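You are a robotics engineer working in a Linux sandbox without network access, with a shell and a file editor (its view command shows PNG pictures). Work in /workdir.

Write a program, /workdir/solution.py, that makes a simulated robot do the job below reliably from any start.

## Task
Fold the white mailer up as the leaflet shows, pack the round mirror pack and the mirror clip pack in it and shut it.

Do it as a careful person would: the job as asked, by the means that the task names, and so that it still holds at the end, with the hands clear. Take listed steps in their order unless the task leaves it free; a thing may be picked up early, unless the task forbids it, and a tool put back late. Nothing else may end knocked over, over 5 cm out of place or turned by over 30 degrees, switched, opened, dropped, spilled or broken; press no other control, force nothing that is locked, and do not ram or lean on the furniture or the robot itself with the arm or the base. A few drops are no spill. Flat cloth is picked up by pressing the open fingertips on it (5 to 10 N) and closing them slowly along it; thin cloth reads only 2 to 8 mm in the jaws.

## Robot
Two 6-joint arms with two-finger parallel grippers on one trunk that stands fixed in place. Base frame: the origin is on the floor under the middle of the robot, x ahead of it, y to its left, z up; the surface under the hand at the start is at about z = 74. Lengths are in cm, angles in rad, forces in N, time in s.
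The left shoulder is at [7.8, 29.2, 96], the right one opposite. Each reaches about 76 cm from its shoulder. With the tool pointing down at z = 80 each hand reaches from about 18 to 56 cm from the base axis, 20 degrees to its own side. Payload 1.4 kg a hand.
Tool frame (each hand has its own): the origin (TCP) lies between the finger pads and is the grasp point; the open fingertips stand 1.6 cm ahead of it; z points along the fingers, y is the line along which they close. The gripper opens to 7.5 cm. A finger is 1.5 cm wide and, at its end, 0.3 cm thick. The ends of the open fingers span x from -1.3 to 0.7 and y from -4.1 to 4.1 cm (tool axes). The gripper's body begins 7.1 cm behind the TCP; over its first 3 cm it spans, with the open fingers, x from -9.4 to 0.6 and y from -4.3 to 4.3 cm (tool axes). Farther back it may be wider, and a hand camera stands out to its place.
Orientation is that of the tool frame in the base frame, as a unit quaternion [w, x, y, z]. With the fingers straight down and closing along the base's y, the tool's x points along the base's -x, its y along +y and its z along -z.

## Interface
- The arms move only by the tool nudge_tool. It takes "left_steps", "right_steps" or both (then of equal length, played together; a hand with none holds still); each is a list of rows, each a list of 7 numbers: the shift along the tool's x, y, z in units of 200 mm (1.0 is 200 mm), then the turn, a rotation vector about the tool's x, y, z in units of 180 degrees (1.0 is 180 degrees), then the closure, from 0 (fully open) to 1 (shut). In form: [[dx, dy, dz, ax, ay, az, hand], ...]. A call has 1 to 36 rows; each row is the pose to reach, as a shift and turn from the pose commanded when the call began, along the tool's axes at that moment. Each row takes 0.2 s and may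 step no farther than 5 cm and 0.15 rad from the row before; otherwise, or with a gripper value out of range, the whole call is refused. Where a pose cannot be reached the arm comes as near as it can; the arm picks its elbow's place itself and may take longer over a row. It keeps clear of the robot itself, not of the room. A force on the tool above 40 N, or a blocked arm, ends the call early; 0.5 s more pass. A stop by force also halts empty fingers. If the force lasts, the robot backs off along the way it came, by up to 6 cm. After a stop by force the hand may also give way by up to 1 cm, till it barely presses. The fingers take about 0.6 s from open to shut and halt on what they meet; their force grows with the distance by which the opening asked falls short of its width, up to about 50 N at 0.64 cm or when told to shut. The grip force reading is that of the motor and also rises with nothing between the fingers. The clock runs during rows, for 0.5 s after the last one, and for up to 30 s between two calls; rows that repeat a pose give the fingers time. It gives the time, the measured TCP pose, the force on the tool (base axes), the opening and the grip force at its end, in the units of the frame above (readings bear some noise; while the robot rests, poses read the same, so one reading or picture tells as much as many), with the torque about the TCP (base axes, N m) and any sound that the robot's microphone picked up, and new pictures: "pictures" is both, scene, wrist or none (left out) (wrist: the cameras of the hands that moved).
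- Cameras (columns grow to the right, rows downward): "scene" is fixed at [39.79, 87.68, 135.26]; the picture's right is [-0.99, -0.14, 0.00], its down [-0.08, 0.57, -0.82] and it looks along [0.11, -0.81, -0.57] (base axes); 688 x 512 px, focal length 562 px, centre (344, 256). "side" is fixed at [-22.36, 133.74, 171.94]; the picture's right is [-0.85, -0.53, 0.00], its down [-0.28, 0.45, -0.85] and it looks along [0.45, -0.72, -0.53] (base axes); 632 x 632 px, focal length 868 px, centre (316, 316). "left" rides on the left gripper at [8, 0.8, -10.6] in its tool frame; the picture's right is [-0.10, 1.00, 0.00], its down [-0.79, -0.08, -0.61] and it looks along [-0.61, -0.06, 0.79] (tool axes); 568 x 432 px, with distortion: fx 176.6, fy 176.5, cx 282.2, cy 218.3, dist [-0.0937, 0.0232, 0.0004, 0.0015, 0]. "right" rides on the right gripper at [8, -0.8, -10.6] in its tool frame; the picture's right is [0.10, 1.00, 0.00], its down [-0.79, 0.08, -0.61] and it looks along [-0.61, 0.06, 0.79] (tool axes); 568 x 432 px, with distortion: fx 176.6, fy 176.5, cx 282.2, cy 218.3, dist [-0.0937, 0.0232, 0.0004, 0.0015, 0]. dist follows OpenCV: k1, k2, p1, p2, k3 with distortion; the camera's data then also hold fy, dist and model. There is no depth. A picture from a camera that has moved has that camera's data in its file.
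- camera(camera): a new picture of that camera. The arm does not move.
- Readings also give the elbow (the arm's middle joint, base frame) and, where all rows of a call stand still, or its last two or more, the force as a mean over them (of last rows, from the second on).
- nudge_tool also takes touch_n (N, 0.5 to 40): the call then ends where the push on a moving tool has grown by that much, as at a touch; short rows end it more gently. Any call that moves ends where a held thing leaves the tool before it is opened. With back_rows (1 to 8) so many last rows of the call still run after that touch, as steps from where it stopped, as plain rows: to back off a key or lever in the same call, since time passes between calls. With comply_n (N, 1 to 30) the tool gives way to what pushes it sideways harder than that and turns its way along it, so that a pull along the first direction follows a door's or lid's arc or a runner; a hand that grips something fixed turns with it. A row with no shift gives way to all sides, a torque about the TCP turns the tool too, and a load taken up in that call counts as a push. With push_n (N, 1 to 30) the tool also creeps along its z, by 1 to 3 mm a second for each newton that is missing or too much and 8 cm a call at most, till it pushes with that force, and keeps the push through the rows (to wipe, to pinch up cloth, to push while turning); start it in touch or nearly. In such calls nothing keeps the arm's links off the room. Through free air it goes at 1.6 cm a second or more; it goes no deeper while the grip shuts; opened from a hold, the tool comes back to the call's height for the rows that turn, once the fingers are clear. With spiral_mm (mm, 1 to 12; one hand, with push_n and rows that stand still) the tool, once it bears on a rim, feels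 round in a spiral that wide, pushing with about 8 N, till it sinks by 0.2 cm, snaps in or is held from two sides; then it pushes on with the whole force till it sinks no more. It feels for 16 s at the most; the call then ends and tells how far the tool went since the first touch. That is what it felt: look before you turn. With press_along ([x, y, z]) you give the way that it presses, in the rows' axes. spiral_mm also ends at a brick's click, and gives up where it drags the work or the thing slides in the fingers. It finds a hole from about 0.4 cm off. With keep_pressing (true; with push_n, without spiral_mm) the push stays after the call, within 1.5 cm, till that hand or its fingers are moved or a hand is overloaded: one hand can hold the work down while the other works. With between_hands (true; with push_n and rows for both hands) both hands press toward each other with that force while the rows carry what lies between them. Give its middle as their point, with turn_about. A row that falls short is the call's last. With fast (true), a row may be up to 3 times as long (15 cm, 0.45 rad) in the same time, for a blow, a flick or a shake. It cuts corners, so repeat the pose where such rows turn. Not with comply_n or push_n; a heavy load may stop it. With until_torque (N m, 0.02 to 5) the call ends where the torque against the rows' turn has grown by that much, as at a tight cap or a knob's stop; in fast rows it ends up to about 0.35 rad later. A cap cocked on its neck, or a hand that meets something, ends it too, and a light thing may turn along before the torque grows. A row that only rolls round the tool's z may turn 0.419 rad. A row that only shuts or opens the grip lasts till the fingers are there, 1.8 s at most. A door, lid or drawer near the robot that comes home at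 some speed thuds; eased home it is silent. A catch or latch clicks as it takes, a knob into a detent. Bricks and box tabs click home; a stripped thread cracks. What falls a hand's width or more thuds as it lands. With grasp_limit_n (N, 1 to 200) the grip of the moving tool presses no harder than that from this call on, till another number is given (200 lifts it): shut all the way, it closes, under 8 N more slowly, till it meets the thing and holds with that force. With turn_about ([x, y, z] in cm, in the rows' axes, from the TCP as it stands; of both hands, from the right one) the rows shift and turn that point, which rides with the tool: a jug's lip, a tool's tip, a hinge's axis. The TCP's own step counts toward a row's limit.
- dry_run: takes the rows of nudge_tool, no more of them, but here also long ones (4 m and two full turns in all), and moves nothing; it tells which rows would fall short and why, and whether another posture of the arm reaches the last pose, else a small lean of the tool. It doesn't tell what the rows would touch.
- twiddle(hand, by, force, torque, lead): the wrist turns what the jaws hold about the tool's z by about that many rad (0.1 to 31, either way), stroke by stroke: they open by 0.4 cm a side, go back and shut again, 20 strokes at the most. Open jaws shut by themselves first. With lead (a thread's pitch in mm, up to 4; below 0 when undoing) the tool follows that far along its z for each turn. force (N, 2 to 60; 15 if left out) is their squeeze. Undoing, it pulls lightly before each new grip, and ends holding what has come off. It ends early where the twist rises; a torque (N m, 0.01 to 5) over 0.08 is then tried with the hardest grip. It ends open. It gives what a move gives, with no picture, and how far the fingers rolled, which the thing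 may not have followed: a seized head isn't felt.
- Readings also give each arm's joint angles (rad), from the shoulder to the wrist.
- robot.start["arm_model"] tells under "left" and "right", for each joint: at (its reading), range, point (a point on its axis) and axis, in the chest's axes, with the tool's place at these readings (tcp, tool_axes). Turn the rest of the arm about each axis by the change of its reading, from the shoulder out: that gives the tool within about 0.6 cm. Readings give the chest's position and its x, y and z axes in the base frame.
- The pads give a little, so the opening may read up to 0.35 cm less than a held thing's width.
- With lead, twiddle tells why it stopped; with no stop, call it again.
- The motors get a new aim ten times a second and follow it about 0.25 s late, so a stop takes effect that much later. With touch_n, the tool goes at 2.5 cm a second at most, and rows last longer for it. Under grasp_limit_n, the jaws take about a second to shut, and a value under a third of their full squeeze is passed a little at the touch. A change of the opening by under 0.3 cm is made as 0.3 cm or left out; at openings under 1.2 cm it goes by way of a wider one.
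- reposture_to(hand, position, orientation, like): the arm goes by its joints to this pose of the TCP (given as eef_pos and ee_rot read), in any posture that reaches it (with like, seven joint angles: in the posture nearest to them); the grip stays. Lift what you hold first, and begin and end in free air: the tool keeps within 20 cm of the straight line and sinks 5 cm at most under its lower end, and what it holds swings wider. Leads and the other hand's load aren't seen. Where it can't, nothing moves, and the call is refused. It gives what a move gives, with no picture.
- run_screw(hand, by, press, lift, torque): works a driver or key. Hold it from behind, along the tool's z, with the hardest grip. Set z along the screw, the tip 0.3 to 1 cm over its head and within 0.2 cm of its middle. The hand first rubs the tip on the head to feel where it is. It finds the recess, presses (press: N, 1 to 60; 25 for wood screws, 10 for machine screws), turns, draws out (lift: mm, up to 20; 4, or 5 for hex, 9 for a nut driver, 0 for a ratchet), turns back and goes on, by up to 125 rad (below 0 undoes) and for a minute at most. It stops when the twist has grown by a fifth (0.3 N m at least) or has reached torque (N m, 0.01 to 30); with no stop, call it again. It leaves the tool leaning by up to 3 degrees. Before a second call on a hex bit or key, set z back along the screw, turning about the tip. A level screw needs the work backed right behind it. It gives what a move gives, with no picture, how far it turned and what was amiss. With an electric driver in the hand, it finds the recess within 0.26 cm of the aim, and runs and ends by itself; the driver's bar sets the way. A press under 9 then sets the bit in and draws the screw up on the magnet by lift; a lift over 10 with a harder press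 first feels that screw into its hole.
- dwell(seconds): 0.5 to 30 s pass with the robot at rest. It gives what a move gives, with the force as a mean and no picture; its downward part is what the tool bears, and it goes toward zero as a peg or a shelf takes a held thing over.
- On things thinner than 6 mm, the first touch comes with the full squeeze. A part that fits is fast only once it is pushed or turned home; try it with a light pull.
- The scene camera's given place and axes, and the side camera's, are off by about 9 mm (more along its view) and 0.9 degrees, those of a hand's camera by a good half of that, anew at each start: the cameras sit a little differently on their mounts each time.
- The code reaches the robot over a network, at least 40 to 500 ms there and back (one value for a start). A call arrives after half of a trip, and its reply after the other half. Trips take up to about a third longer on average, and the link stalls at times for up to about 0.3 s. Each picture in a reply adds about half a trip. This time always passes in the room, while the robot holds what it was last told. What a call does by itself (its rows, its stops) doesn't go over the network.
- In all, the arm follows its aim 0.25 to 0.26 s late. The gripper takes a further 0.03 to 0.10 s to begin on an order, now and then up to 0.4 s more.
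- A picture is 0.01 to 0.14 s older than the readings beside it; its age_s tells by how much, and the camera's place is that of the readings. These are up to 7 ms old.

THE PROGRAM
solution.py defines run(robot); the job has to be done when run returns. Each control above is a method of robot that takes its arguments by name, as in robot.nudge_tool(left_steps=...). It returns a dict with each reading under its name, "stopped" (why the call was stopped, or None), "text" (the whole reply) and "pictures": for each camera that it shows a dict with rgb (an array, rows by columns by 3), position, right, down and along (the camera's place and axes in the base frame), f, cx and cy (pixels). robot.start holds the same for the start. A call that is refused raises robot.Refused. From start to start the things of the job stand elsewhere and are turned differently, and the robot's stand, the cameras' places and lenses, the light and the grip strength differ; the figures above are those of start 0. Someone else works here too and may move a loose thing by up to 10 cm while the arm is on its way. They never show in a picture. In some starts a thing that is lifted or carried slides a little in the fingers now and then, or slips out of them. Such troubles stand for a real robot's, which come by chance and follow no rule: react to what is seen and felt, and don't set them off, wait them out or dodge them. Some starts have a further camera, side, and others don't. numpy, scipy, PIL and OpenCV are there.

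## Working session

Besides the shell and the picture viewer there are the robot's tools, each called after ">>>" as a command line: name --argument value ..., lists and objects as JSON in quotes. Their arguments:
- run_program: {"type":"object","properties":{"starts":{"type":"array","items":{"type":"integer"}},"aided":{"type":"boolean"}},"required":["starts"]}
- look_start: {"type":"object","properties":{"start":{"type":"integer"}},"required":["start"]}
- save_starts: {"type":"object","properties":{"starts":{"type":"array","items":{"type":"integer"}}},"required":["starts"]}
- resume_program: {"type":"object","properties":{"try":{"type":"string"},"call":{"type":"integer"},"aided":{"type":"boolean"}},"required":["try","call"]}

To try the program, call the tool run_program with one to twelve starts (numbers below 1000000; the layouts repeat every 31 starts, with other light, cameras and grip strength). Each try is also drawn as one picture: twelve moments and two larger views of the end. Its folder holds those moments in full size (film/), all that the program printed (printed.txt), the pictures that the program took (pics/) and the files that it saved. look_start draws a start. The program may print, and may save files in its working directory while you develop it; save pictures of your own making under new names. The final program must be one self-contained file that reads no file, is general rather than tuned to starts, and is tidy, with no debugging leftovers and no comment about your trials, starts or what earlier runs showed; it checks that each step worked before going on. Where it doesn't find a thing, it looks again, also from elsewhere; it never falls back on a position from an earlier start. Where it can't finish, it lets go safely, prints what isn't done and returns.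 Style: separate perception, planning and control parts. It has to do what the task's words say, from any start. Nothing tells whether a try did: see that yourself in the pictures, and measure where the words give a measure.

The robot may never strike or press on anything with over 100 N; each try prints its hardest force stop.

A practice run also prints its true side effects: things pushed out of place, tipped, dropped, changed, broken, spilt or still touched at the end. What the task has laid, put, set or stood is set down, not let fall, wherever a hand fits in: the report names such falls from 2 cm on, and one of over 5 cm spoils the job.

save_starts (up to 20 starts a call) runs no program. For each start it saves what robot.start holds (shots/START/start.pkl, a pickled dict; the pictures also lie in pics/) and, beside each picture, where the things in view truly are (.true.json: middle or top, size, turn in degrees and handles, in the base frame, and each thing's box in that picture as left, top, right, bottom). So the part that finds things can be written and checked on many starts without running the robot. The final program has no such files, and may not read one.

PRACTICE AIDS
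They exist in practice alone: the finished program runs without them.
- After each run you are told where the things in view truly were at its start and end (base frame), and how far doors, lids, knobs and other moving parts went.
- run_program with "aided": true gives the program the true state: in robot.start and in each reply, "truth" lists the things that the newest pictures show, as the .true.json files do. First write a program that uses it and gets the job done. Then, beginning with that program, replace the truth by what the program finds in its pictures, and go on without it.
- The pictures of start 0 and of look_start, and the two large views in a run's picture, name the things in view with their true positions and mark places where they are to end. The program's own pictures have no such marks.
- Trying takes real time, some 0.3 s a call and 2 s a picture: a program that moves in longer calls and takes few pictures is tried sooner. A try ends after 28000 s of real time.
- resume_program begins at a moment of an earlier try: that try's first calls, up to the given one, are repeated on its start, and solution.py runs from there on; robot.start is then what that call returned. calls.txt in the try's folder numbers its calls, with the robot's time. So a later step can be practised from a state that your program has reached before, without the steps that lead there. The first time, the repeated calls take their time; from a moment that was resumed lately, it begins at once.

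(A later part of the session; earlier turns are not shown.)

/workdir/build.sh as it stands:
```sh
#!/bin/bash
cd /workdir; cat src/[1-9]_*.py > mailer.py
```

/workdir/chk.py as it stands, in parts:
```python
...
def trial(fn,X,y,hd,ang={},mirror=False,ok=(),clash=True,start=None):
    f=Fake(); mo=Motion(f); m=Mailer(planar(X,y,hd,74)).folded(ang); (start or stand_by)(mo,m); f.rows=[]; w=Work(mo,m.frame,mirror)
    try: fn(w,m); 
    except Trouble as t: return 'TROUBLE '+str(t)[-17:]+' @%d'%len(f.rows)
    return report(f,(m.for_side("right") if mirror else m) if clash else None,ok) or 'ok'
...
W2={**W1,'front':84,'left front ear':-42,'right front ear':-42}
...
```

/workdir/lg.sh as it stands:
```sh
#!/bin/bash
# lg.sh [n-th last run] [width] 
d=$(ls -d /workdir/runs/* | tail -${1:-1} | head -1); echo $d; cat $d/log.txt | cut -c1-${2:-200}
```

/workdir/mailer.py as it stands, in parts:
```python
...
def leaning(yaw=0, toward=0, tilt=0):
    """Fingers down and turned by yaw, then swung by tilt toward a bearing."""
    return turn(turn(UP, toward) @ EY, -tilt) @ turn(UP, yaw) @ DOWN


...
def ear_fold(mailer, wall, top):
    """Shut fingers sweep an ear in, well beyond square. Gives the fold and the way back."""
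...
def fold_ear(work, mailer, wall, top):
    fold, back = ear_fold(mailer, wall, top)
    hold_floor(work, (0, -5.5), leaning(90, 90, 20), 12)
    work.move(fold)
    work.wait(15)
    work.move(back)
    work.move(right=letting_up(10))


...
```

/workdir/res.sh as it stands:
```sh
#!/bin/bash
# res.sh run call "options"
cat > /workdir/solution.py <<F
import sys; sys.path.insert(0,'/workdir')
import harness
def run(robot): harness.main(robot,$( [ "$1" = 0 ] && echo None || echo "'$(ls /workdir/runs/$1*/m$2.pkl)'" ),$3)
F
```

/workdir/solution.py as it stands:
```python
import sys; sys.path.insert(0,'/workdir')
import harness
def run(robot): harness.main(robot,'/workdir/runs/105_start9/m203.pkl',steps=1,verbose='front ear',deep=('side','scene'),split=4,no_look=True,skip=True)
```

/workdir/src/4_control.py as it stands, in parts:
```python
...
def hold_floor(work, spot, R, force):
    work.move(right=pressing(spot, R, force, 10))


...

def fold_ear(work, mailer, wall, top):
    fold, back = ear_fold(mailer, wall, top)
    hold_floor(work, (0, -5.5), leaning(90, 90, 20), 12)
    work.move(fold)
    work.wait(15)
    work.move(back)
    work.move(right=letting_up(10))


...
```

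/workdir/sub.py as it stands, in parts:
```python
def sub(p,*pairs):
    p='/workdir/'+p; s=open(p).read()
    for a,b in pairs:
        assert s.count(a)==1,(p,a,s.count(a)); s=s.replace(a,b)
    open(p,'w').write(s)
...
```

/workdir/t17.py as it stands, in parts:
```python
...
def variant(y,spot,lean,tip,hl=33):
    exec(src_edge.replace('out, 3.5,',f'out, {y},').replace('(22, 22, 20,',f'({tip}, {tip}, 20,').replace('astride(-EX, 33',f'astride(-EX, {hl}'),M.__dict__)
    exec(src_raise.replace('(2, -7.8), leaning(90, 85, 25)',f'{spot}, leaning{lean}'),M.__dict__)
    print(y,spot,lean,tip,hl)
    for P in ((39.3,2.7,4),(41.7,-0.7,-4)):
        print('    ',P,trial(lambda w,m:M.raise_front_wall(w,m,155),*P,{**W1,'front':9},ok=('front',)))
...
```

>>> resume_program --try "105_start9" --call 203 --aided true

```text
start 9: the program ran to its end; ended at 538 s after 64 calls; force stops 0; side effects: none; picture: runs/109_start9/film.png
truly, at the start (base frame, cm): white mailer middle [38.6, 17.0, 74.1], turned -55.0 degrees; round mirror pack middle [45.0, 47.2, 75.0], turned 29.0 degrees; white mailer inside top [38.9, 17.2, 74.3], turned -55.0 degrees; mirror clip pack middle [39.8, -12.6, 75.0], turned -178.0 degrees; white mailer front wall middle [30.5, 11.2, 74.1], turned to 0.0 degrees (shut 90.0, open 0.0); white mailer right front ear middle [38.4, 0.3, 74.1], turned to -0.0 degrees (shut 90.0, open 0.0); white mailer right outer wall middle [46.8, 5.4, 74.1], turned to 0.0 degrees (shut 90.0, open 0.0); white mailer left wall top middle [28.3, 31.6, 74.1], turned to 0.0 degrees (shut 90.0, open 0.0); white mailer left inner wall middle [26.2, 34.5, 74.1], turned to 0.0 degrees (shut 90.0, open 0.0); white mailer left outer wall middle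 [30.4, 28.6, 74.1], turned to 0.0 degrees (shut 90.0, open 0.0); white mailer left front ear middle [22.8, 22.3, 74.1], turned to -0.0 degrees (shut 90.0, open 0.0); white mailer left back ear middle [38.9, 33.7, 74.1], turned to 0.0 degrees (shut 90.0, open 0.0); white mailer right wall top middle [49.0, 2.4, 74.1], turned to 0.0 degrees (shut 90.0, open 0.0); white mailer right inner wall middle [51.1, -0.6, 74.1], turned to 0.0 degrees (shut 90.0, open 0.0); white mailer left lid wing middle [47.8, 38.5, 74.1], turned to 0.0 degrees (shut 90.0, open 0.0); white mailer back wall middle [46.8, 22.8, 74.1], turned to -0.0 degrees (shut 90.0, open 0.0)
truly, at the end (base frame, cm): white mailer middle [43.6, 1.0, 74.1], turned -93.0 degrees; round mirror pack middle [38.6, 47.1, 75.0], turned -20.0 degrees; white mailer inside top [44.0, 1.0, 74.3], turned -93.0 degrees; mirror clip pack middle [31.5, -33.4, 75.0], turned -161.0 degrees; white mailer left front ear middle [38.2, 14.8, 77.3], turned to 4.9 degrees (shut 90.0, open 0.0); white mailer front wall middle [37.2, 1.4, 77.5], turned to 94.7 degrees (shut 90.0, open 0.0); white mailer back wall middle [50.6, 0.6, 77.5], turned to 82.5 degrees (shut 90.0, open 0.0); white mailer right front ear middle [34.6, -11.4, 77.5], turned to -38.1 degrees (shut 90.0, open 0.0); white mailer lid middle [54.8, 0.4, 86.1], turned to -28.2 degrees (shut 90.0, open 0.0); white mailer left outer wall middle [44.3, 15.2, 74.2], turned to 0.0 degrees (shut 90.0, open 0.0); white mailer right lid wing middle [54.2, -11.8, 86.2], turned to 0.0 degrees (shut 90.0, open 0.0); white mailer left wall top middle [44.6, 18.9, 74.2], turned to 1.2 degrees (shut 90.0, open 0.0); white mailer right outer wall middle [42.8, -13.2, 74.2],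 turned to 0.6 degrees (shut 90.0, open 0.0); white mailer right back ear middle [51.6, -12.4, 77.1], turned to -35.1 degrees (shut 90.0, open 0.0); white mailer left inner wall middle [44.8, 22.5, 74.2], turned to -0.0 degrees (shut 90.0, open 0.0); white mailer left lid wing middle [55.1, 12.5, 86.5], turned to 13.2 degrees (shut 90.0, open 0.0)
truly, parts that move: white mailer front wall turns from 90 (shut) to 0 (open) degrees: 0 at the start, 0 to 158 on the way, 94.7 at the end; white mailer right front ear turns from 90 (shut) to 0 (open) degrees: -0 at the start, -68.1 to -0 on the way, -38.1 at the end; white mailer right outer wall turns from 90 (shut) to 0 (open) degrees: 0 at the start, -0.1 to 0.8 on the way, 0.6 at the end; white mailer left wall top turns from 90 (shut) to 0 (open) degrees: 0 at the start, 0 to 1.9 on the way, 1.2 at the end; white mailer left inner wall turns from 90 (shut) to 0 (open) degrees: 0 at the start, -0.1 to 0 on the way, -0 at the end; white mailer left outer wall turns from 90 (shut) to 0 (open) degrees: 0 at the start, -2.4 to 0 on the way, 0 at the end; white mailer left front ear turns from 90 (shut) to 0 (open) degrees: -0 at the start, -68.1 to 34.5 on the way, 4.9 at the end; white mailer left back ear turns from 90 (shut) to 0 (open) degrees: 0 at the start, -66.1 to 0.1 on the way, -35.2 at the end
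```

```bash
cd /workdir; ./lg.sh 1 200
```

```text
/workdir/runs/109_start9
[203 478] == folding the left front ear 
[206 485]     . r [-0.4 -5.4  0.3] err [-0.4  0.1  0.3] F [ 1.  1. 16.] o 0.0 >>  
[209 488]     . l [-12.7  12.5   9.9] err [-0.3  0.3 -0. ] rot [ 1.  1. -2.] F [ 5. -2.  0.] o 0.0 >>  
[212 490]     . l [-12.8  12.5   7.4] err [-0.3  0.2 -0.1] F [1. 2. 2.] o 0.0 >>  
[215 492]     . l [-12.8  12.4   2.9] err [-0.4  0.2 -0. ] F [-0.  0.  3.] o 0.0 >>  
[218 494]     . l [-10.5  13.7   3.3] err [ 0.2 -0.2  0.2] F [-4.  0.  2.] o 0.0 >>  lfe=-26
[221 495]     . l [-9.3 14.6  3.4] err [ 0.2 -0.2  0.3] F [-5. -1.  3.] o 0.0 >>  f=86 lfe=-12
[224 497]     . l [-7.7 15.   3.5] err [ 0.3 -0.3  0.3] F [-6.  0.  2.] o 0.0 >>  f=90 lfe=1
[227 498]     . l [-5.8 15.   3.6] err [ 0.5 -0.2  0.2] F [-5.  0.  2.] o 0.0 >>  f=93 lfe=16
[230 500]     . l [-4.6 14.5  3.6] err [ 0.3 -0.1  0.1] F [-5. -1.  1.] o 0.0 >>  f=93 lfe=31
[233 502]     . l [-4.6 14.4  3.3] err [-0.5  0.3 -0.2] F [-6.  2.  2.] o 0.0 >>  lfe=32
[236 503]     . l [-4.7 13.9  3.1] err [-1.3  0.6 -0.5] rot [ 2.  2. -1.] F [-7.  5.  2.] o 0.0 >>  lfe=33
[239 504]     . l [-4.6 13.7  3.2] err [-1.7  1.4 -0.4] rot [2. 3. 0.] F [-7.  8.  4.] o 0.0 >>  f=96 lo=-1 lt=1
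[242 506]     . l [-4.8 13.5  3.2] err [-2.1  2.3 -0.5] rot [4. 4. 0.] F [-8. 10.  4.] o 0.0 >>  
[245 507]     . l [-5.2 12.8  3.2] err [-2.5  2.6 -0.5] rot [5. 5. 0.] F [-9. 11.  4.] o 0.0 >> (40.1 1.4 -0.8) 
[248 509]     . l [-5.8 12.   3.1] err [-2.8  2.8 -0.5] rot [5. 6. 0.] F [-8. 11.  6.] o 0.0 >>  
[251 510]     . l [-6.7 11.2  3.2] err [-3.1  2.9 -0.4] rot [6. 7. 0.] F [-9. 11.  5.] o 0.0 >>  
[255 528]     . l [-6.3 11.   3.4] err [-3.5  1.5 -0.2] rot [ 3.  7. -0.] F [1. 1. 0.] o 0.0 >>  f=96 lfe=34 lo=-2 lt=2
[258 529]     . l [-5.4 11.5  3.4] err [-2.7  0.2 -0.2] rot [ 1.  6. -1.] F [ 2. -2. -0.] o 0.0 >> (40.6 1.2 -2.6) f=96 lo=-2
[261 531]     . l [-4.4 13.2  3.5] err [-0.9 -0.4 -0.1] rot [-1.  2. -1.] F [ 3. -2. -2.] o 0.0 >>  f=94 lfe=27 lo=-0
[264 534]     . l [-3.5 15.3 10.8] err [-0.  -0.3  0.2] F [ 1. -1. -2.] o 0.0 >>  lfe=5
[267 537]     . r [ 0.1 -5.  10.1] err [0.1 0.5 0.1] F [-2.  1. -3.] o 0.0 >>  
[267 537] END
```

```bash
cd /workdir; cat sub.py; cat > t21.py <<'E'
from chk import *
import mailer as M, inspect, chk; chk.APART=6
src=inspect.getsource(M.fold_ear)
for spot,lean in eval(sys.argv[1]):
    print(spot,lean); exec(src.replace('(0, -5.5), leaning(90, 90, 20)',f'{spot}, leaning{lean}'),M.__dict__)
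    for P in ((38.1,2.5,5),(38.1,-2.5,-5),(41.5,-2.5,5),(41.5,2.5,-5)):
        print('    ',P,trial(lambda w,m:M.fold_ear(w,m,'front',135),*P,W2,ok=('left front ear',)),'|',trial(lambda w,m:M.fold_ear(w,m,'front',135),*P,{**W2,'right front ear':85,'right back ear':85},mirror=True,ok=('right front ear',)))
E
OMP_NUM_THREADS=1 python t21.py "[((0,-5.5),(90,90,20)),((-4.6,-5.5),(90,90,20)),((-4.6,-6),(90,90,25))]"
```

```text
def sub(p,*pairs):
    p='/workdir/'+p; s=open(p).read()
    for a,b in pairs:
        assert s.count(a)==1,(p,a,s.count(a)); s=s.replace(a,b)
    open(p,'w').write(s)
def cut(p,a,b,new=''):
    p='/workdir/'+p; s=open(p).read(); i=s.index(a); j=len(s) if b is None else s.index(b,i); open(p,'w').write(s[:i]+new+s[j:])
(0, -5.5) (90, 90, 20)
     (38.1, 2.5, 5) ok | ok
     (38.1, -2.5, -5) ok | ok
     (41.5, -2.5, 5) ok | ok
     (41.5, 2.5, -5) ok | ok
(-4.6, -5.5) (90, 90, 20)
     (38.1, 2.5, 5) rf:front=0.4 | lf:front=0.4
     (38.1, -2.5, -5) rf:front=0.4 | lf:front=0.4
     (41.5, -2.5, 5) rf:front=0.4 | lf:front=0.4
     (41.5, 2.5, -5) rf:front=0.4 | lf:front=0.4
(-4.6, -6) (90, 90, 25)
     (38.1, 2.5, 5) rf:front=0.3 rf:rfe=0.6 | lf:front=0.3 lf:lfe=0.4
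     (38.1, -2.5, -5) rf:front=0.3 rf:rfe=0.6 | lf:front=0.3 lf:lfe=0.4
     (41.5, -2.5, 5) rf:front=0.3 rf:rfe=0.6 | lf:front=0.3 lf:lfe=0.4
     (41.5, 2.5, -5) rf:front=0.3 rf:rfe=0.6 | lf:front=0.3 lf:lfe=0.4
```

```bash
cd /workdir; python - <<'E'
from sub import *
sub('src/4_control.py',("""def fold_ear(work, mailer, wall, top):
    fold, back = ear_fold(mailer, wall, top)
    hold_floor(work, (0, -5.5), leaning(90, 90, 20), 12)
""","""def fold_ear(work, mailer, wall, top):
    \"\"\"The holding fingers also keep the front wall from tipping in, which would wedge its ear on the side wall.\"\"\"
    fold, back = ear_fold(mailer, wall, top)
    hold_floor(work, (-4.4 if wall == 'front' else 0, -5.5), leaning(90, 90, 20), 12)
"""))
E
./build.sh; ./res.sh 105_start9 203 "steps=1,verbose='front ear',deep=('side','scene'),split=4,no_look=True,skip=True"
```

```text
(no output)
```

>>> resume_program --try "105_start9" --call 203 --aided true

```text
start 9: the program ran to its end; ended at 537 s after 64 calls; force stops 0; side effects: none; picture: runs/110_start9/film.png
truly, at the start (base frame, cm): white mailer middle [38.6, 17.0, 74.1], turned -55.0 degrees; round mirror pack middle [45.0, 47.2, 75.0], turned 29.0 degrees; white mailer inside top [38.9, 17.2, 74.3], turned -55.0 degrees; mirror clip pack middle [39.8, -12.6, 75.0], turned -178.0 degrees; white mailer front wall middle [30.5, 11.2, 74.1], turned to 0.0 degrees (shut 90.0, open 0.0); white mailer right front ear middle [38.4, 0.3, 74.1], turned to -0.0 degrees (shut 90.0, open 0.0); white mailer right outer wall middle [46.8, 5.4, 74.1], turned to 0.0 degrees (shut 90.0, open 0.0); white mailer left wall top middle [28.3, 31.6, 74.1], turned to 0.0 degrees (shut 90.0, open 0.0);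 white mailer left inner wall middle [26.2, 34.5, 74.1], turned to 0.0 degrees (shut 90.0, open 0.0); white mailer left outer wall middle [30.4, 28.6, 74.1], turned to 0.0 degrees (shut 90.0, open 0.0); white mailer left front ear middle [22.8, 22.3, 74.1], turned to -0.0 degrees (shut 90.0, open 0.0); white mailer left back ear middle [38.9, 33.7, 74.1], turned to 0.0 degrees (shut 90.0, open 0.0); white mailer right wall top middle [49.0, 2.4, 74.1], turned to 0.0 degrees (shut 90.0, open 0.0); white mailer right inner wall middle [51.1, -0.6, 74.1], turned to 0.0 degrees (shut 90.0, open 0.0); white mailer left lid wing middle [47.8, 38.5, 74.1], turned to 0.0 degrees (shut 90.0, open 0.0); white mailer back wall middle [46.8, 22.8, 74.1], turned to -0.0 degrees (shut 90.0, open 0.0)
truly, at the end (base frame, cm): white mailer middle [43.0, 1.4, 74.1], turned -91.0 degrees; round mirror pack middle [38.6, 47.1, 75.0], turned -20.0 degrees; white mailer inside top [43.4, 1.4, 74.3], turned -91.0 degrees; mirror clip pack middle [31.5, -33.4, 75.0], turned -161.0 degrees; white mailer left front ear middle [39.1, 12.2, 77.7], turned to 84.6 degrees (shut 90.0, open 0.0); white mailer front wall middle [35.9, 1.5, 77.4], turned to 82.3 degrees (shut 90.0, open 0.0); white mailer right front ear middle [33.8, -11.3, 77.1], turned to -38.1 degrees (shut 90.0, open 0.0); white mailer left outer wall middle [43.2, 15.6, 74.1], turned to -0.0 degrees (shut 90.0, open 0.0); white mailer left wall top middle [43.3, 19.2, 74.2], turned to 0.2 degrees (shut 90.0, open 0.0); white mailer left inner wall middle [43.4, 22.9, 74.2], turned to -0.1 degrees (shut 90.0, open 0.0); white mailer right outer wall middle [42.7, -12.8, 74.2], turned to 0.1 degrees (shut 90.0, open 0.0);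 white mailer left lid wing middle [54.2, 13.3, 86.5], turned to 13.2 degrees (shut 90.0, open 0.0); white mailer back wall middle [50.1, 1.2, 77.5], turned to 81.9 degrees (shut 90.0, open 0.0); white mailer left back ear middle [52.0, 14.1, 77.1], turned to -35.2 degrees (shut 90.0, open 0.0); white mailer right wall top middle [42.6, -16.5, 74.2], turned to 0.3 degrees (shut 90.0, open 0.0); white mailer right lid wing middle [54.3, -11.1, 86.1], turned to 0.0 degrees (shut 90.0, open 0.0)
truly, parts that move: white mailer front wall turns from 90 (shut) to 0 (open) degrees: 0 at the start, 0 to 87 on the way, 82.3 at the end; white mailer right front ear turns from 90 (shut) to 0 (open) degrees: -0 at the start, -38.1 to -0 on the way, -38.1 at the end; white mailer right outer wall turns from 90 (shut) to 0 (open) degrees: 0 at the start, 0 to 0.1 on the way, 0.1 at the end; white mailer left wall top turns from 90 (shut) to 0 (open) degrees: 0 at the start, 0 to 0.2 on the way, 0.2 at the end; white mailer left inner wall turns from 90 (shut) to 0 (open) degrees: 0 at the start, -0.1 to 0 on the way, -0.1 at the end; white mailer left outer wall turns from 90 (shut) to 0 (open) degrees: 0 at the start, 0 to 0 on the way, -0 at the end; white mailer left front ear turns from 90 (shut) to 0 (open) degrees: -0 at the start, -38.1 to 141.9 on the way, 84.6 at the end; white mailer left back ear turns from 90 (shut) to 0 (open) degrees: 0 at the start, -35.2 to 0 on the way, -35.2 at the end
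```

```bash
cd /workdir; ./lg.sh 1 200
```

```text
/workdir/runs/110_start9
[203 478] == folding the left front ear 
[206 485]     . r [-4.7 -5.6  0.3] err [-0.3 -0.1  0.3] F [ 2.  2. 17.] o 0.0 >>  
[209 488]     . l [-12.7  12.5   9.9] err [-0.3  0.3 -0. ] rot [ 1.  1. -2.] F [ 5. -2.  0.] o 0.0 >>  
[212 490]     . l [-12.8  12.5   7.4] err [-0.3  0.2 -0.1] F [1. 1. 2.] o 0.0 >>  
[215 492]     . l [-12.8  12.4   2.9] err [-0.3  0.2 -0. ] F [0. 1. 3.] o 0.0 >>  
[218 494]     . l [-10.5  13.7   3.2] err [ 0.1 -0.2  0.2] F [-4.  1.  2.] o 0.0 >>  lfe=-27
[221 495]     . l [-9.3 14.6  3.5] err [ 0.2 -0.2  0.3] F [-5.  0.  1.] o 0.0 >>  f=86 lfe=-12
[224 497]     . l [-7.7 15.   3.5] err [ 0.3 -0.3  0.3] F [-4. -0.  2.] o 0.0 >>  f=87 lfe=4
[227 498]     . l [-5.9 15.   3.7] err [ 0.4 -0.3  0.3] F [-4.  0.  1.] o 0.0 >>  lfe=21
[230 500]     . l [-4.8 14.6  3.6] err [ 0.1 -0.1  0.1] F [-6.  1.  1.] o 0.0 >>  lfe=34
[233 502]     . l [-4.  14.   3.5] err [ 0.1 -0.1 -0. ] F [-4.  0. -0.] o 0.0 >>  lfe=47
[236 503]     . l [-3.4 13.2  3.5] err [-0.1 -0.1 -0.1] F [-4.  3.  0.] o 0.0 >>  lfe=61
[239 504]     . l [-3.  12.2  3.6] err [-0.1 -0.1 -0. ] F [-5.  2.  1.] o 0.0 >>  lfe=77
[242 506]     . l [-2.8 11.1  3.6] err [-0.1 -0.2 -0. ] F [-5.  3.  0.] o 0.0 >>  lfe=94
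[245 507]     . l [-3.  10.   3.6] err [-0.2 -0.2 -0. ] F [-4.  4.  0.] o 0.0 >>  lfe=112
[248 509]     . l [-3.2  8.9  3.7] err [-0.1 -0.3  0.1] F [-5.  2.  1.] o 0.0 >>  f=84 lfe=126
[251 510]     . l [-4.   8.1  3.6] err [-0.5 -0.2  0.1] F [-4.  3.  2.] o 0.0 >>  f=82 lfe=140
[255 528]     . l [-3.2  9.4  3.5] err [-0.3 -0.2 -0.1] F [ 5. -2. -3.] o 0.0 >>  lfe=122
[258 529]     . l [-2.9 11.3  3.5] err [-0.2 -0.  -0.1] F [ 5. -2. -2.] o 0.0 >>  lfe=95
[261 531]     . l [-3.7 13.3  3.5] err [-0.2 -0.2 -0. ] F [ 4. -2. -2.] o 0.0 >>  lfe=85
[264 534]     . l [-3.5 15.2 10.8] err [-0.  -0.3  0.2] F [-1. -2. -3.] o 0.0 >>  
[267 537]     . r [-4.2 -5.3 10.2] err [0.2 0.2 0.2] F [-1.  1. -3.] o 0.0 >>  
[267 537] END
```

```bash
cd /workdir; ./res.sh 0 0 ""; cat sm.py
```

```text
import sys,re,glob
# compact log: step -> result
for run in sys.argv[1:]:
  for d in sorted(glob.glob(f'/workdir/runs/{run}*')):
    out=[]
    for l in open(d+'/log.txt'):
        m=re.match(r'\[(\d+) (\d+)\] (.*)',l.rstrip())
        if not m: out.append(l.rstrip()[:150]); continue
        t=m[3].strip()
        if t.startswith('pack ') and 'NOT' not in t or t.startswith('! stopped'): continue
        t=t.replace('the ','').replace('mirror ','').replace('; commanded pose is now measured one','').replace('! heard: click, click','CLICK').replace('stopped in ','').replace('lfe=90 lbe=90 lo=90 lt=90 li=90','L').replace('rfe=90 rbe=90 ro=90 rt=90 ri=90','R').replace('moving mailer for','mv').replace('(readings are from after stop)','')
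        t=re.sub(r'\((-?\d+\.\d) (-?\d+\.\d) (-?\d+\.\d)\)',lambda k:'(%.0f %.0f %.0f)'%tuple(map(float,k.groups())) if not t[:k.start()].endswith('off') else k[0],t)
        out.append(f'\n{m[1]} '+t[3:] if t.startswith('==') else t[:160])
    print('#####',d[14:],' '.join(out).replace(' \n',' ; '))
```

>>> run_program --starts '[11,12,14,15,16,17]' --aided true

```text
start 11: the program ran to its end; ended at 383 s after 227 calls; force stops 0; side effects: none; picture: runs/111_start11/film.png
truly, at the start (base frame, cm): white mailer middle [38.7, 13.8, 74.1], turned -112.0 degrees; round mirror pack middle [39.7, 42.5, 75.0], turned -114.0 degrees; white mailer inside top [39.1, 13.6, 74.3], turned -112.0 degrees; mirror clip pack middle [39.1, -27.9, 75.0], turned 146.0 degrees; white mailer left front ear middle [34.6, 30.0, 74.1], turned to -0.0 degrees (shut 90.0, open 0.0); white mailer front wall middle [29.5, 17.5, 74.1], turned to 0.0 degrees (shut 90.0, open 0.0); white mailer left outer wall middle [44.0, 27.0, 74.1], turned to 0.0 degrees (shut 90.0, open 0.0); white mailer left wall top middle [45.4, 30.4, 74.1], turned to 0.0 degrees (shut 90.0, open 0.0); white mailer left inner wall middle [46.8, 33.8, 74.1], turned to 0.0 degrees (shut 90.0, open 0.0); white mailer right front ear middle [24.5, 5.0, 74.1], turned to -0.0 degrees (shut 90.0, open 0.0); white mailer left back ear middle [52.9, 22.6, 74.1], turned to 0.0 degrees (shut 90.0, open 0.0); white mailer back wall middle [48.0, 10.1, 74.1], turned to -0.0 degrees (shut 90.0, open 0.0); white mailer right outer wall middle [33.4, 0.6, 74.1], turned to 0.0 degrees (shut 90.0, open 0.0); white mailer right inner wall middle [30.7, -6.2, 74.1], turned to 0.0 degrees (shut 90.0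, open 0.0); white mailer right wall top middle [32.1, -2.8, 74.1], turned to 0.0 degrees (shut 90.0, open 0.0); white mailer right back ear middle [42.9, -2.4, 74.1], turned to 0.0 degrees (shut 90.0, open 0.0)
truly, at the end (base frame, cm): white mailer middle [38.7, 13.8, 74.1], turned -112.0 degrees; round mirror pack middle [39.7, 42.5, 75.0], turned -114.0 degrees; white mailer inside top [39.1, 13.6, 74.3], turned -112.0 degrees; mirror clip pack middle [39.1, -27.9, 75.0], turned 146.0 degrees; white mailer left front ear middle [34.6, 30.0, 74.1], turned to -0.0 degrees (shut 90.0, open 0.0); white mailer left inner wall middle [46.8, 33.8, 74.1], turned to 0.0 degrees (shut 90.0, open 0.0); white mailer left wall top middle [45.4, 30.4, 74.1], turned to 0.0 degrees (shut 90.0, open 0.0); white mailer left outer wall middle [44.0, 27.0, 74.1], turned to 0.0 degrees (shut 90.0, open 0.0); white mailer front wall middle [29.5, 17.5, 74.1], turned to 0.0 degrees (shut 90.0, open 0.0); white mailer left back ear middle [52.9, 22.6, 74.1], turned to 0.0 degrees (shut 90.0, open 0.0); white mailer back wall middle [48.0, 10.1, 74.1], turned to -0.0 degrees (shut 90.0, open 0.0); checked cloth middle [59.3, 62.5, 76.1], its own corners [[70.7, 64.9, 74.1], [63.0, 54.9, 74.1], [55.0, 61.3, 77.1], [57.7, 75.7, 74.1]], 27% lying open; white mailer right front ear middle [24.5, 5.0, 74.1], turned to -0.0 degrees (shut 90.0, open 0.0); white mailer left lid wing middle [61.8, 17.7, 74.1], turned to 0.0 degrees (shut 90.0, open 0.0); white mailer right inner wall middle [30.7, -6.2, 74.1], turned to 0.0 degrees (shut 90.0, open 0.0); white mailer right outer wall middle [33.4, 0.6, 74.1], turned to 0.0 degrees (shut 90.0, open 0.0)
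truly, parts that move: white mailer left front ear turns from 90 (shut) to 0 (open) degrees: -0 at the start, -0 to -0 on the way, -0 at the end; white mailer front wall turns from 90 (shut) to 0 (open) degrees: 0 at the start, 0 to 0 on the way, 0 at the end; white mailer left outer wall turns from 90 (shut) to 0 (open) degrees: 0 at the start, 0 to 0 on the way, 0 at the end; white mailer left wall top turns from 90 (shut) to 0 (open) degrees: 0 at the start, 0 to 0 on the way, 0 at the end; white mailer left inner wall turns from 90 (shut) to 0 (open) degrees: 0 at the start, 0 to 0 on the way, 0 at the end; white mailer right front ear turns from 90 (shut) to 0 (open) degrees: -0 at the start, -0 to -0 on the way, -0 at the end; white mailer left back ear turns from 90 (shut) to 0 (open) degrees: 0 at the start, 0 to 0 on the way, 0 at the end; white mailer back wall turns from 90 (shut) to 0 (open) degrees: -0 at the start, -0 to -0 on the way, -0 at the end
Trouble with moving the round mirror pack aside: the round mirror pack keeps moving
Trouble with moving the round mirror pack aside: the round mirror pack keeps moving
Trouble with moving the round mirror pack aside: the round mirror pack keeps moving
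Trouble with moving the round mirror pack aside: the round mirror pack keeps moving
Trouble with moving the round mirror pack aside: the round mirror pack keeps moving
Trouble with moving the round mirror pack aside: the round mirror pack keeps moving
Gave up (moving the round mirror pack aside failed 6 times). Not done: making room, folding the tray, packing, shutting the lid.

start 12: the program ran to its end; ended at 1103 s after 417 calls; force stops 1, the hardest at 40 N; side effects: none; picture: runs/111_start12/film.png
truly, at the start (base frame, cm): white mailer middle [43.6, 10.1, 74.1], turned -117.0 degrees; round mirror pack middle [47.1, 45.0, 75.0], turned -33.0 degrees; white mailer inside top [43.9, 10.0, 74.3], turned -117.0 degrees; mirror clip pack middle [48.2, -23.3, 75.0], turned -65.0 degrees; white mailer front wall middle [34.7, 14.7, 74.1], turned to 0.0 degrees (shut 90.0, open 0.0); white mailer left front ear middle [40.9, 26.6, 74.1], turned to -0.0 degrees (shut 90.0, open 0.0); white mailer right front ear middle [28.6, 2.6, 74.1], turned to -0.0 degrees (shut 90.0, open 0.0); white mailer left outer wall middle [50.0, 22.8, 74.1], turned to 0.0 degrees (shut 90.0, open 0.0); white mailer right outer wall middle [37.1, -2.5, 74.1], turned to 0.0 degrees (shut 90.0, open 0.0); white mailer left wall top middle [51.7, 26.1, 74.1], turned to 0.0 degrees (shut 90.0, open 0.0); white mailer right wall top middle [35.4, -5.8, 74.1], turned to 0.0 degrees (shut 90.0, open 0.0); white mailer left inner wall middle [53.4, 29.3, 74.1], turned to 0.0 degrees (shut 90.0, open 0.0); white mailer back wall middle [52.5, 5.6, 74.1], turned to -0.0 degrees (shut 90.0, open 0.0); white mailer right inner wall middle [33.8, -9.0, 74.1], turned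 to 0.0 degrees (shut 90.0, open 0.0); white mailer left back ear middle [58.5, 17.6, 74.1], turned to 0.0 degrees (shut 90.0, open 0.0); white mailer right back ear middle [46.2, -6.4, 74.1], turned to 0.0 degrees (shut 90.0, open 0.0)
truly, at the end (base frame, cm): white mailer middle [41.7, 2.5, 74.1], turned -92.0 degrees; round mirror pack middle [42.6, 44.0, 75.0], turned -20.0 degrees; white mailer inside top [42.1, 2.4, 74.3], turned -92.0 degrees; mirror clip pack middle [38.9, -43.6, 75.0], turned -160.0 degrees; white mailer left wall top middle [42.1, 13.0, 80.8], turned to 92.9 degrees (shut 90.0, open 0.0); white mailer right front ear middle [37.6, -8.3, 77.4], turned to 81.0 degrees (shut 90.0, open 0.0); white mailer left outer wall middle [42.1, 13.3, 77.5], turned to 89.6 degrees (shut 90.0, open 0.0); white mailer left inner wall middle [42.1, 12.6, 77.5], turned to 86.5 degrees (shut 90.0, open 0.0); white mailer right lid wing middle [51.8, -10.2, 86.4], turned to 0.0 degrees (shut 90.0, open 0.0); white mailer right inner wall middle [40.8, -19.0, 74.2], turned to -0.1 degrees (shut 90.0, open 0.0); white mailer right wall top middle [41.0, -15.4, 74.2], turned to -0.0 degrees (shut 90.0, open 0.0); white mailer left lid wing middle [52.2, 14.2, 86.7], turned to 15.8 degrees (shut 90.0, open 0.0); white mailer right back ear middle [45.1, -8.7, 77.5], turned to 79.4 degrees (shut 90.0, open 0.0); white mailer right outer wall middle [41.1, -11.7, 74.2], turned to 0.2 degrees (shut 90.0, open 0.0); white mailer front wall middle [35.1, 2.7, 77.5], turned to 90.4 degrees (shut 90.0, open 0.0); white mailer lid middle [52.2, 2.0, 86.3], turned to -31.3 degrees (shut 90.0, open 0.0)
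truly, parts that move: white mailer front wall turns from 90 (shut) to 0 (open) degrees: 0 at the start, 0 to 158.9 on the way, 90.4 at the end; white mailer left front ear turns from 90 (shut) to 0 (open) degrees: -0 at the start, -70.9 to 142 on the way, 89.6 at the end; white mailer right front ear turns from 90 (shut) to 0 (open) degrees: -0 at the start, -70.9 to 137.5 on the way, 81 at the end; white mailer left outer wall turns from 90 (shut) to 0 (open) degrees: 0 at the start, -0.1 to 90.7 on the way, 89.6 at the end; white mailer right outer wall turns from 90 (shut) to 0 (open) degrees: 0 at the start, 0 to 0.6 on the way, 0.2 at the end; white mailer left wall top turns from 90 (shut) to 0 (open) degrees: 0 at the start, -1.1 to 98.7 on the way, 92.9 at the end; white mailer right wall top turns from 90 (shut) to 0 (open) degrees: 0 at the start, 0 to 0.5 on the way, -0 at the end; white mailer left inner wall turns from 90 (shut) to 0 (open) degrees: 0 at the start, -0.1 to 109.8 on the way, 86.5 at the end
Trouble with raising the back wall: left hand out of reach, approached as far as the arm can: row 1 (row 1: the arm can't take that pose from this posture
Trouble with closing the left wall: stopped in row 2 (right hand): the force on the tool passed its limit at 40 N (the readings are from after the stop)
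Gave up (closing the left wall failed 6 times). Not done: folding the tray, packing, shutting the lid.

start 14: the program ran to its end; ended at 1584 s after 563 calls; force stops 0; side effects: none; picture: runs/111_start14/film.png
truly, at the start (base frame, cm): white mailer middle [40.9, 3.1, 74.1], turned -52.0 degrees; round mirror pack middle [48.3, 36.3, 75.0], turned 177.0 degrees; white mailer inside top [41.3, 3.4, 74.3], turned -52.0 degrees; mirror clip pack middle [41.2, -38.5, 75.0], turned 47.0 degrees; white mailer left outer wall middle [32.1, 14.2, 74.1], turned to 0.0 degrees (shut 90.0, open 0.0); white mailer left back ear middle [40.3, 19.8, 74.1], turned to 0.0 degrees (shut 90.0, open 0.0); white mailer left wall top middle [29.8, 17.1, 74.1], turned to 0.0 degrees (shut 90.0, open 0.0); white mailer front wall middle [33.1, -3.1, 74.1], turned to 0.0 degrees (shut 90.0, open 0.0); white mailer left inner wall middle [27.6, 20.0, 74.1], turned to 0.0 degrees (shut 90.0, open 0.0); white mailer right front ear middle [41.6, -13.6, 74.1], turned to -0.0 degrees (shut 90.0, open 0.0); white mailer left front ear middle [24.8, 7.5, 74.1], turned to -0.0 degrees (shut 90.0, open 0.0); white mailer left lid wing middle [49.0, 25.1, 74.1], turned to 0.0 degrees (shut 90.0, open 0.0); white mailer back wall middle [48.8, 9.3, 74.1], turned to -0.0 degrees (shut 90.0, open 0.0); white mailer right outer wall middle [49.8, -8.0, 74.1], turned to 0.0 degrees (shut 90.0, open 0.0); white mailer right wall top middle [52.1, -10.9, 74.1], turned to 0.0 degrees (shut 90.0, open 0.0); white mailer lid middle [56.5, 15.5, 74.1], turned to 0.0 degrees (shut 90.0, open 0.0)
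truly, at the end (base frame, cm): white mailer middle [38.5, -4.6, 74.1], turned -3.0 degrees; white mailer front wall middle [38.1, -11.3, 77.5], turned to 89.3 degrees (shut 90.0, open 0.0); white mailer tuck flap middle [38.2, -11.0, 77.4], turned to 88.6 degrees (shut 90.0, open 0.0); white mailer back wall middle [38.8, 2.0, 77.5], turned to 91.1 degrees (shut 90.0, open 0.0); white mailer left front ear middle [27.8, -7.7, 77.4], turned to 89.6 degrees (shut 90.0, open 0.0); white mailer left wall top middle [28.0, -4.0, 80.8], turned to 92.0 degrees (shut 90.0, open 0.0); white mailer left back ear middle [28.2, -0.5, 77.3], turned to 89.6 degrees (shut 90.0, open 0.0); white mailer lid middle [38.5, -4.5, 80.6], turned to 91.0 degrees (shut 90.0, open 0.0); white mailer left lid wing middle [29.4, -4.1, 78.2], turned to 103.0 degrees (shut 90.0, open 0.0); white mailer left inner wall middle [28.4, -4.1, 77.5], turned to 87.4 degrees (shut 90.0, open 0.0); white mailer left outer wall middle [27.6, -4.0, 77.5], turned to 89.6 degrees (shut 90.0, open 0.0); white mailer right wall top middle [49.0, -5.1, 80.8], turned to 92.2 degrees (shut 90.0, open 0.0); white mailer right lid wing middle [47.7, -5.0, 78.1], turned to 101.2 degrees (shut 90.0, open 0.0); white mailer right inner wall middle [48.6, -5.1, 77.5], turned to 87.1 degrees (shut 90.0, open 0.0); white mailer right outer wall middle [49.3, -5.1, 77.5], turned to 89.6 degrees (shut 90.0, open 0.0)
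truly, parts that move: white mailer left outer wall turns from 90 (shut) to 0 (open) degrees: 0 at the start, -0.1 to 90.6 on the way, 89.6 at the end; white mailer left back ear turns from 90 (shut) to 0 (open) degrees: 0 at the start, -70.8 to 143.8 on the way, 89.6 at the end; white mailer left wall top turns from 90 (shut) to 0 (open) degrees: 0 at the start, -0.9 to 99.4 on the way, 92 at the end; white mailer front wall turns from 90 (shut) to 0 (open) degrees: 0 at the start, 0 to 158.5 on the way, 89.3 at the end; white mailer left inner wall turns from 90 (shut) to 0 (open) degrees: 0 at the start, 0 to 107.7 on the way, 87.4 at the end; white mailer right front ear turns from 90 (shut) to 0 (open) degrees: -0 at the start, -69.6 to 140.7 on the way, 89.6 at the end; white mailer left front ear turns from 90 (shut) to 0 (open) degrees: -0 at the start, -69.6 to 139.9 on the way, 89.6 at the end; white mailer left lid wing turns from 90 (shut) to 0 (open) degrees: 0 at the start, 0 to 172 on the way, 103 at the end
The mailer is folded, packed and shut.

start 15: the program ran to its end; ended at 1547 s after 582 calls; force stops 1, the hardest at 40 N; side effects: none; picture: runs/111_start15/film.png
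truly, at the start (base frame, cm): white mailer middle [38.0, 7.3, 74.1], turned -79.0 degrees; round mirror pack middle [40.7, 36.6, 75.0], turned 49.0 degrees; white mailer inside top [38.4, 7.4, 74.3], turned -79.0 degrees; mirror clip pack middle [38.1, -23.8, 75.0], turned 177.0 degrees; white mailer left outer wall middle [35.3, 21.2, 74.1], turned to 0.0 degrees (shut 90.0, open 0.0); white mailer left wall top middle [34.6, 24.8, 74.1], turned to 0.0 degrees (shut 90.0, open 0.0); white mailer left inner wall middle [33.8, 28.4, 74.1], turned to 0.0 degrees (shut 90.0, open 0.0); white mailer left front ear middle [25.7, 18.6, 74.1], turned to -0.0 degrees (shut 90.0, open 0.0); white mailer right front ear middle [31.0, -7.9, 74.1], turned to -0.0 degrees (shut 90.0, open 0.0); white mailer left back ear middle [45.1, 22.4, 74.1], turned to 0.0 degrees (shut 90.0, open 0.0); white mailer front wall middle [28.2, 5.3, 74.1], turned to 0.0 degrees (shut 90.0, open 0.0); white mailer right outer wall middle [40.8, -6.6, 74.1], turned to 0.0 degrees (shut 90.0, open 0.0); white mailer right wall top middle [41.5, -10.3, 74.1], turned to 0.0 degrees (shut 90.0, open 0.0); white mailer back wall middle [47.9, 9.2, 74.1], turned to -0.0 degrees (shut 90.0, open 0.0); white mailer right inner wall middle [42.2, -13.8, 74.1], turned to 0.0 degrees (shut 90.0, open 0.0); white mailer left lid wing middle [55.2, 23.2, 74.1], turned to 0.0 degrees (shut 90.0, open 0.0)
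truly, at the end (base frame, cm): white mailer front wall middle [39.2, -9.3, 77.5], turned to 89.2 degrees (shut 90.0, open 0.0); white mailer back wall middle [39.2, 4.0, 77.5], turned to 91.1 degrees (shut 90.0, open 0.0); white mailer tuck flap middle [39.2, -9.0, 77.4], turned to 88.7 degrees (shut 90.0, open 0.0); white mailer left front ear middle [28.7, -6.3, 77.4], turned to 89.6 degrees (shut 90.0, open 0.0); white mailer left back ear middle [28.7, 1.0, 77.3], turned to 89.6 degrees (shut 90.0, open 0.0); white mailer left wall top middle [28.7, -2.6, 80.8], turned to 91.7 degrees (shut 90.0, open 0.0); white mailer lid middle [39.2, -2.5, 80.6], turned to 90.9 degrees (shut 90.0, open 0.0); white mailer left lid wing middle [30.0, -2.6, 78.2], turned to 102.9 degrees (shut 90.0, open 0.0); white mailer left inner wall middle [29.0, -2.6, 77.5], turned to 87.7 degrees (shut 90.0, open 0.0); white mailer left outer wall middle [28.3, -2.6, 77.5], turned to 89.6 degrees (shut 90.0, open 0.0); white mailer right wall top middle [49.7, -2.5, 80.8], turned to 92.6 degrees (shut 90.0, open 0.0); white mailer right inner wall middle [49.3, -2.5, 77.5], turned to 86.7 degrees (shut 90.0, open 0.0); white mailer right outer wall middle [50.0, -2.5, 77.5], turned to 89.6 degrees (shut 90.0, open 0.0)
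truly, parts that move: white mailer left outer wall turns from 90 (shut) to 0 (open) degrees: 0 at the start, -0.1 to 90.7 on the way, 89.6 at the end; white mailer left wall top turns from 90 (shut) to 0 (open) degrees: 0 at the start, -0.8 to 98.5 on the way, 91.7 at the end; white mailer left inner wall turns from 90 (shut) to 0 (open) degrees: 0 at the start, -0.1 to 110 on the way, 87.7 at the end; white mailer left front ear turns from 90 (shut) to 0 (open) degrees: -0 at the start, -71 to 140.9 on the way, 89.6 at the end; white mailer right front ear turns from 90 (shut) to 0 (open) degrees: -0 at the start, -71 to 136.7 on the way, 89.6 at the end; white mailer left back ear turns from 90 (shut) to 0 (open) degrees: 0 at the start, -72.4 to 143.9 on the way, 89.6 at the end; white mailer front wall turns from 90 (shut) to 0 (open) degrees: 0 at the start, 0 to 158.9 on the way, 89.2 at the end; white mailer right outer wall turns from 90 (shut) to 0 (open) degrees: 0 at the start, -0.1 to 90.4 on the way, 89.6 at the end
Trouble with closing the left wall: stopped in row 9 (right hand): the force on the tool passed its limit at 40 N (the readings are from after the stop)
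The mailer is folded, packed and shut.

start 16: the program ran to its end; ended at 1620 s after 532 calls; force stops 0; side effects: none; picture: runs/111_start16/film.png
truly, at the start (base frame, cm): white mailer middle [41.7, 3.5, 74.1], turned -52.0 degrees; round mirror pack middle [36.0, 37.4, 75.0], turned -166.0 degrees; white mailer inside top [42.0, 3.7, 74.3], turned -52.0 degrees; mirror clip pack middle [35.3, -31.6, 75.0], turned -171.0 degrees; white mailer left outer wall middle [33.1, 14.7, 74.1], turned to 0.0 degrees (shut 90.0, open 0.0); white mailer left wall top middle [30.8, 17.7, 74.1], turned to 0.0 degrees (shut 90.0, open 0.0); white mailer left back ear middle [41.3, 20.2, 74.1], turned to 0.0 degrees (shut 90.0, open 0.0); white mailer front wall middle [33.8, -2.6, 74.1], turned to 0.0 degrees (shut 90.0, open 0.0); white mailer left inner wall middle [28.6, 20.5, 74.1], turned to 0.0 degrees (shut 90.0, open 0.0); white mailer right front ear middle [42.1, -13.2, 74.1], turned to -0.0 degrees (shut 90.0, open 0.0); white mailer left front ear middle [25.7, 8.2, 74.1], turned to -0.0 degrees (shut 90.0, open 0.0); white mailer left lid wing middle [50.1, 25.4, 74.1], turned to 0.0 degrees (shut 90.0, open 0.0); white mailer back wall middle [49.7, 9.6, 74.1], turned to -0.0 degrees (shut 90.0, open 0.0); white mailer right outer wall middle [50.4, -7.8, 74.1], turned to 0.0 degrees (shut 90.0, open 0.0); white mailer right wall top middle [52.6, -10.7, 74.1], turned to 0.0 degrees (shut 90.0, open 0.0); white mailer lid middle [57.4, 15.6, 74.1], turned to 0.0 degrees (shut 90.0, open 0.0)
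truly, at the end (base frame, cm): white mailer middle [39.7, -3.4, 74.1], turned -2.0 degrees; white mailer front wall middle [39.4, -10.1, 77.5], turned to 89.3 degrees (shut 90.0, open 0.0); white mailer tuck flap middle [39.4, -9.8, 77.4], turned to 88.7 degrees (shut 90.0, open 0.0); white mailer back wall middle [39.9, 3.2, 77.5], turned to 91.1 degrees (shut 90.0, open 0.0); white mailer left front ear middle [29.0, -6.7, 77.4], turned to 89.6 degrees (shut 90.0, open 0.0); white mailer left wall top middle [29.1, -3.0, 80.8], turned to 91.3 degrees (shut 90.0, open 0.0); white mailer lid middle [39.7, -3.3, 80.6], turned to 90.9 degrees (shut 90.0, open 0.0); white mailer left lid wing middle [30.5, -3.1, 78.2], turned to 103.0 degrees (shut 90.0, open 0.0); white mailer left inner wall middle [29.5, -3.0, 77.5], turned to 88.1 degrees (shut 90.0, open 0.0); white mailer left outer wall middle [28.8, -3.0, 77.5], turned to 89.6 degrees (shut 90.0, open 0.0); white mailer right wall top middle [50.2, -3.7, 80.8], turned to 92.2 degrees (shut 90.0, open 0.0); white mailer right inner wall middle [49.8, -3.7, 77.5], turned to 87.2 degrees (shut 90.0, open 0.0); white mailer right outer wall middle [50.5, -3.7, 77.5], turned to 89.6 degrees (shut 90.0, open 0.0)
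truly, parts that move: white mailer left outer wall turns from 90 (shut) to 0 (open) degrees: 0 at the start, -0.1 to 90.5 on the way, 89.6 at the end; white mailer left wall top turns from 90 (shut) to 0 (open) degrees: 0 at the start, -0.9 to 99 on the way, 91.3 at the end; white mailer left back ear turns from 90 (shut) to 0 (open) degrees: 0 at the start, -72.9 to 143.1 on the way, 89.6 at the end; white mailer front wall turns from 90 (shut) to 0 (open) degrees: 0 at the start, 0 to 159 on the way, 89.3 at the end; white mailer left inner wall turns from 90 (shut) to 0 (open) degrees: 0 at the start, 0 to 110 on the way, 88.1 at the end; white mailer right front ear turns from 90 (shut) to 0 (open) degrees: -0 at the start, -71.2 to 137.6 on the way, 89.6 at the end; white mailer left front ear turns from 90 (shut) to 0 (open) degrees: -0 at the start, -71.2 to 139 on the way, 89.6 at the end; white mailer left lid wing turns from 90 (shut) to 0 (open) degrees: 0 at the start, 0 to 172 on the way, 103 at the end
The mailer is folded, packed and shut.

start 17: the program ran to its end; ended at 1576 s after 602 calls; force stops 3, the hardest at 40 N; side effects: none; picture: runs/111_start17/film.png
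truly, at the start (base frame, cm): white mailer middle [42.9, 14.7, 74.1], turned -59.0 degrees; round mirror pack middle [45.7, 49.8, 75.0], turned -68.0 degrees; white mailer inside top [43.3, 14.9, 74.3], turned -59.0 degrees; mirror clip pack middle [44.6, -16.2, 75.0], turned -125.0 degrees; white mailer left front ear middle [27.5, 21.1, 74.1], turned to -0.0 degrees (shut 90.0, open 0.0); white mailer left outer wall middle [35.6, 26.8, 74.1], turned to 0.0 degrees (shut 90.0, open 0.0); white mailer left wall top middle [33.7, 30.0, 74.1], turned to 0.0 degrees (shut 90.0, open 0.0); white mailer left inner wall middle [31.8, 33.1, 74.1], turned to 0.0 degrees (shut 90.0, open 0.0); white mailer left back ear middle [44.4, 31.3, 74.1], turned to 0.0 degrees (shut 90.0, open 0.0); white mailer front wall middle [34.4, 9.5, 74.1], turned to 0.0 degrees (shut 90.0, open 0.0); white mailer back wall middle [51.5, 19.8, 74.1], turned to -0.0 degrees (shut 90.0, open 0.0); white mailer left lid wing middle [53.7, 35.4, 74.1], turned to 0.0 degrees (shut 90.0, open 0.0); white mailer lid middle [59.9, 24.9, 74.1], turned to 0.0 degrees (shut 90.0, open 0.0); white mailer right front ear middle [41.5, -2.0, 74.1], turned to -0.0 degrees (shut 90.0, open 0.0); white mailer right outer wall middle [50.3, 2.5, 74.1], turned to 0.0 degrees (shut 90.0, open 0.0); white mailer right back ear middle [58.4, 8.2, 74.1], turned to 0.0 degrees (shut 90.0, open 0.0)
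truly, at the end (base frame, cm): white mailer front wall middle [39.9, -9.1, 77.5], turned to 89.2 degrees (shut 90.0, open 0.0); white mailer tuck flap middle [39.9, -8.8, 77.4], turned to 88.7 degrees (shut 90.0, open 0.0); white mailer back wall middle [39.9, 4.2, 77.5], turned to 91.1 degrees (shut 90.0, open 0.0); white mailer left front ear middle [29.4, -6.2, 77.4], turned to 89.6 degrees (shut 90.0, open 0.0); white mailer left back ear middle [29.4, 1.1, 77.3], turned to 89.6 degrees (shut 90.0, open 0.0); white mailer left wall top middle [29.4, -2.5, 80.8], turned to 92.0 degrees (shut 90.0, open 0.0); white mailer lid middle [39.9, -2.4, 80.6], turned to 90.9 degrees (shut 90.0, open 0.0); white mailer left lid wing middle [30.8, -2.5, 78.2], turned to 103.0 degrees (shut 90.0, open 0.0); white mailer left inner wall middle [29.8, -2.5, 77.5], turned to 87.4 degrees (shut 90.0, open 0.0); white mailer left outer wall middle [29.1, -2.5, 77.5], turned to 89.6 degrees (shut 90.0, open 0.0); white mailer right wall top middle [50.4, -2.4, 80.8], turned to 92.5 degrees (shut 90.0, open 0.0); white mailer right inner wall middle [50.1, -2.4, 77.5], turned to 86.9 degrees (shut 90.0, open 0.0); white mailer right outer wall middle [50.8, -2.4, 77.5], turned to 89.6 degrees (shut 90.0, open 0.0)
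truly, parts that move: white mailer left front ear turns from 90 (shut) to 0 (open) degrees: -0 at the start, -70.9 to 144 on the way, 89.6 at the end; white mailer left outer wall turns from 90 (shut) to 0 (open) degrees: 0 at the start, -0.1 to 90.4 on the way, 89.6 at the end; white mailer left wall top turns from 90 (shut) to 0 (open) degrees: 0 at the start, -1 to 99.2 on the way, 92 at the end; white mailer left inner wall turns from 90 (shut) to 0 (open) degrees: 0 at the start, -0.1 to 110.2 on the way, 87.4 at the end; white mailer left back ear turns from 90 (shut) to 0 (open) degrees: 0 at the start, -71.3 to 141.1 on the way, 89.6 at the end; white mailer front wall turns from 90 (shut) to 0 (open) degrees: 0 at the start, 0 to 158.9 on the way, 89.2 at the end; white mailer back wall turns from 90 (shut) to 0 (open) degrees: -0 at the start, -0.1 to 159 on the way, 91.1 at the end; white mailer left lid wing turns from 90 (shut) to 0 (open) degrees: 0 at the start, 0 to 172 on the way, 103 at the end
Trouble with lifting the front wall: stopped in row 2 (left hand): the force on the tool passed its limit at 40 N (the readings are from after the stop)
Trouble with lifting the front wall: stopped in row 4 (left hand): the force on the tool passed its limit at 40 N (the readings are from after the stop)
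Trouble with lifting the front wall: stopped in row 3 (left hand): the force on the tool passed its limit at 40 N (the readings are from after the stop)
Trouble with packing the mirror clip pack: the mirror clip pack is not in the jaws, which are 0.0 cm apart
The mailer is folded, packed and shut.
```

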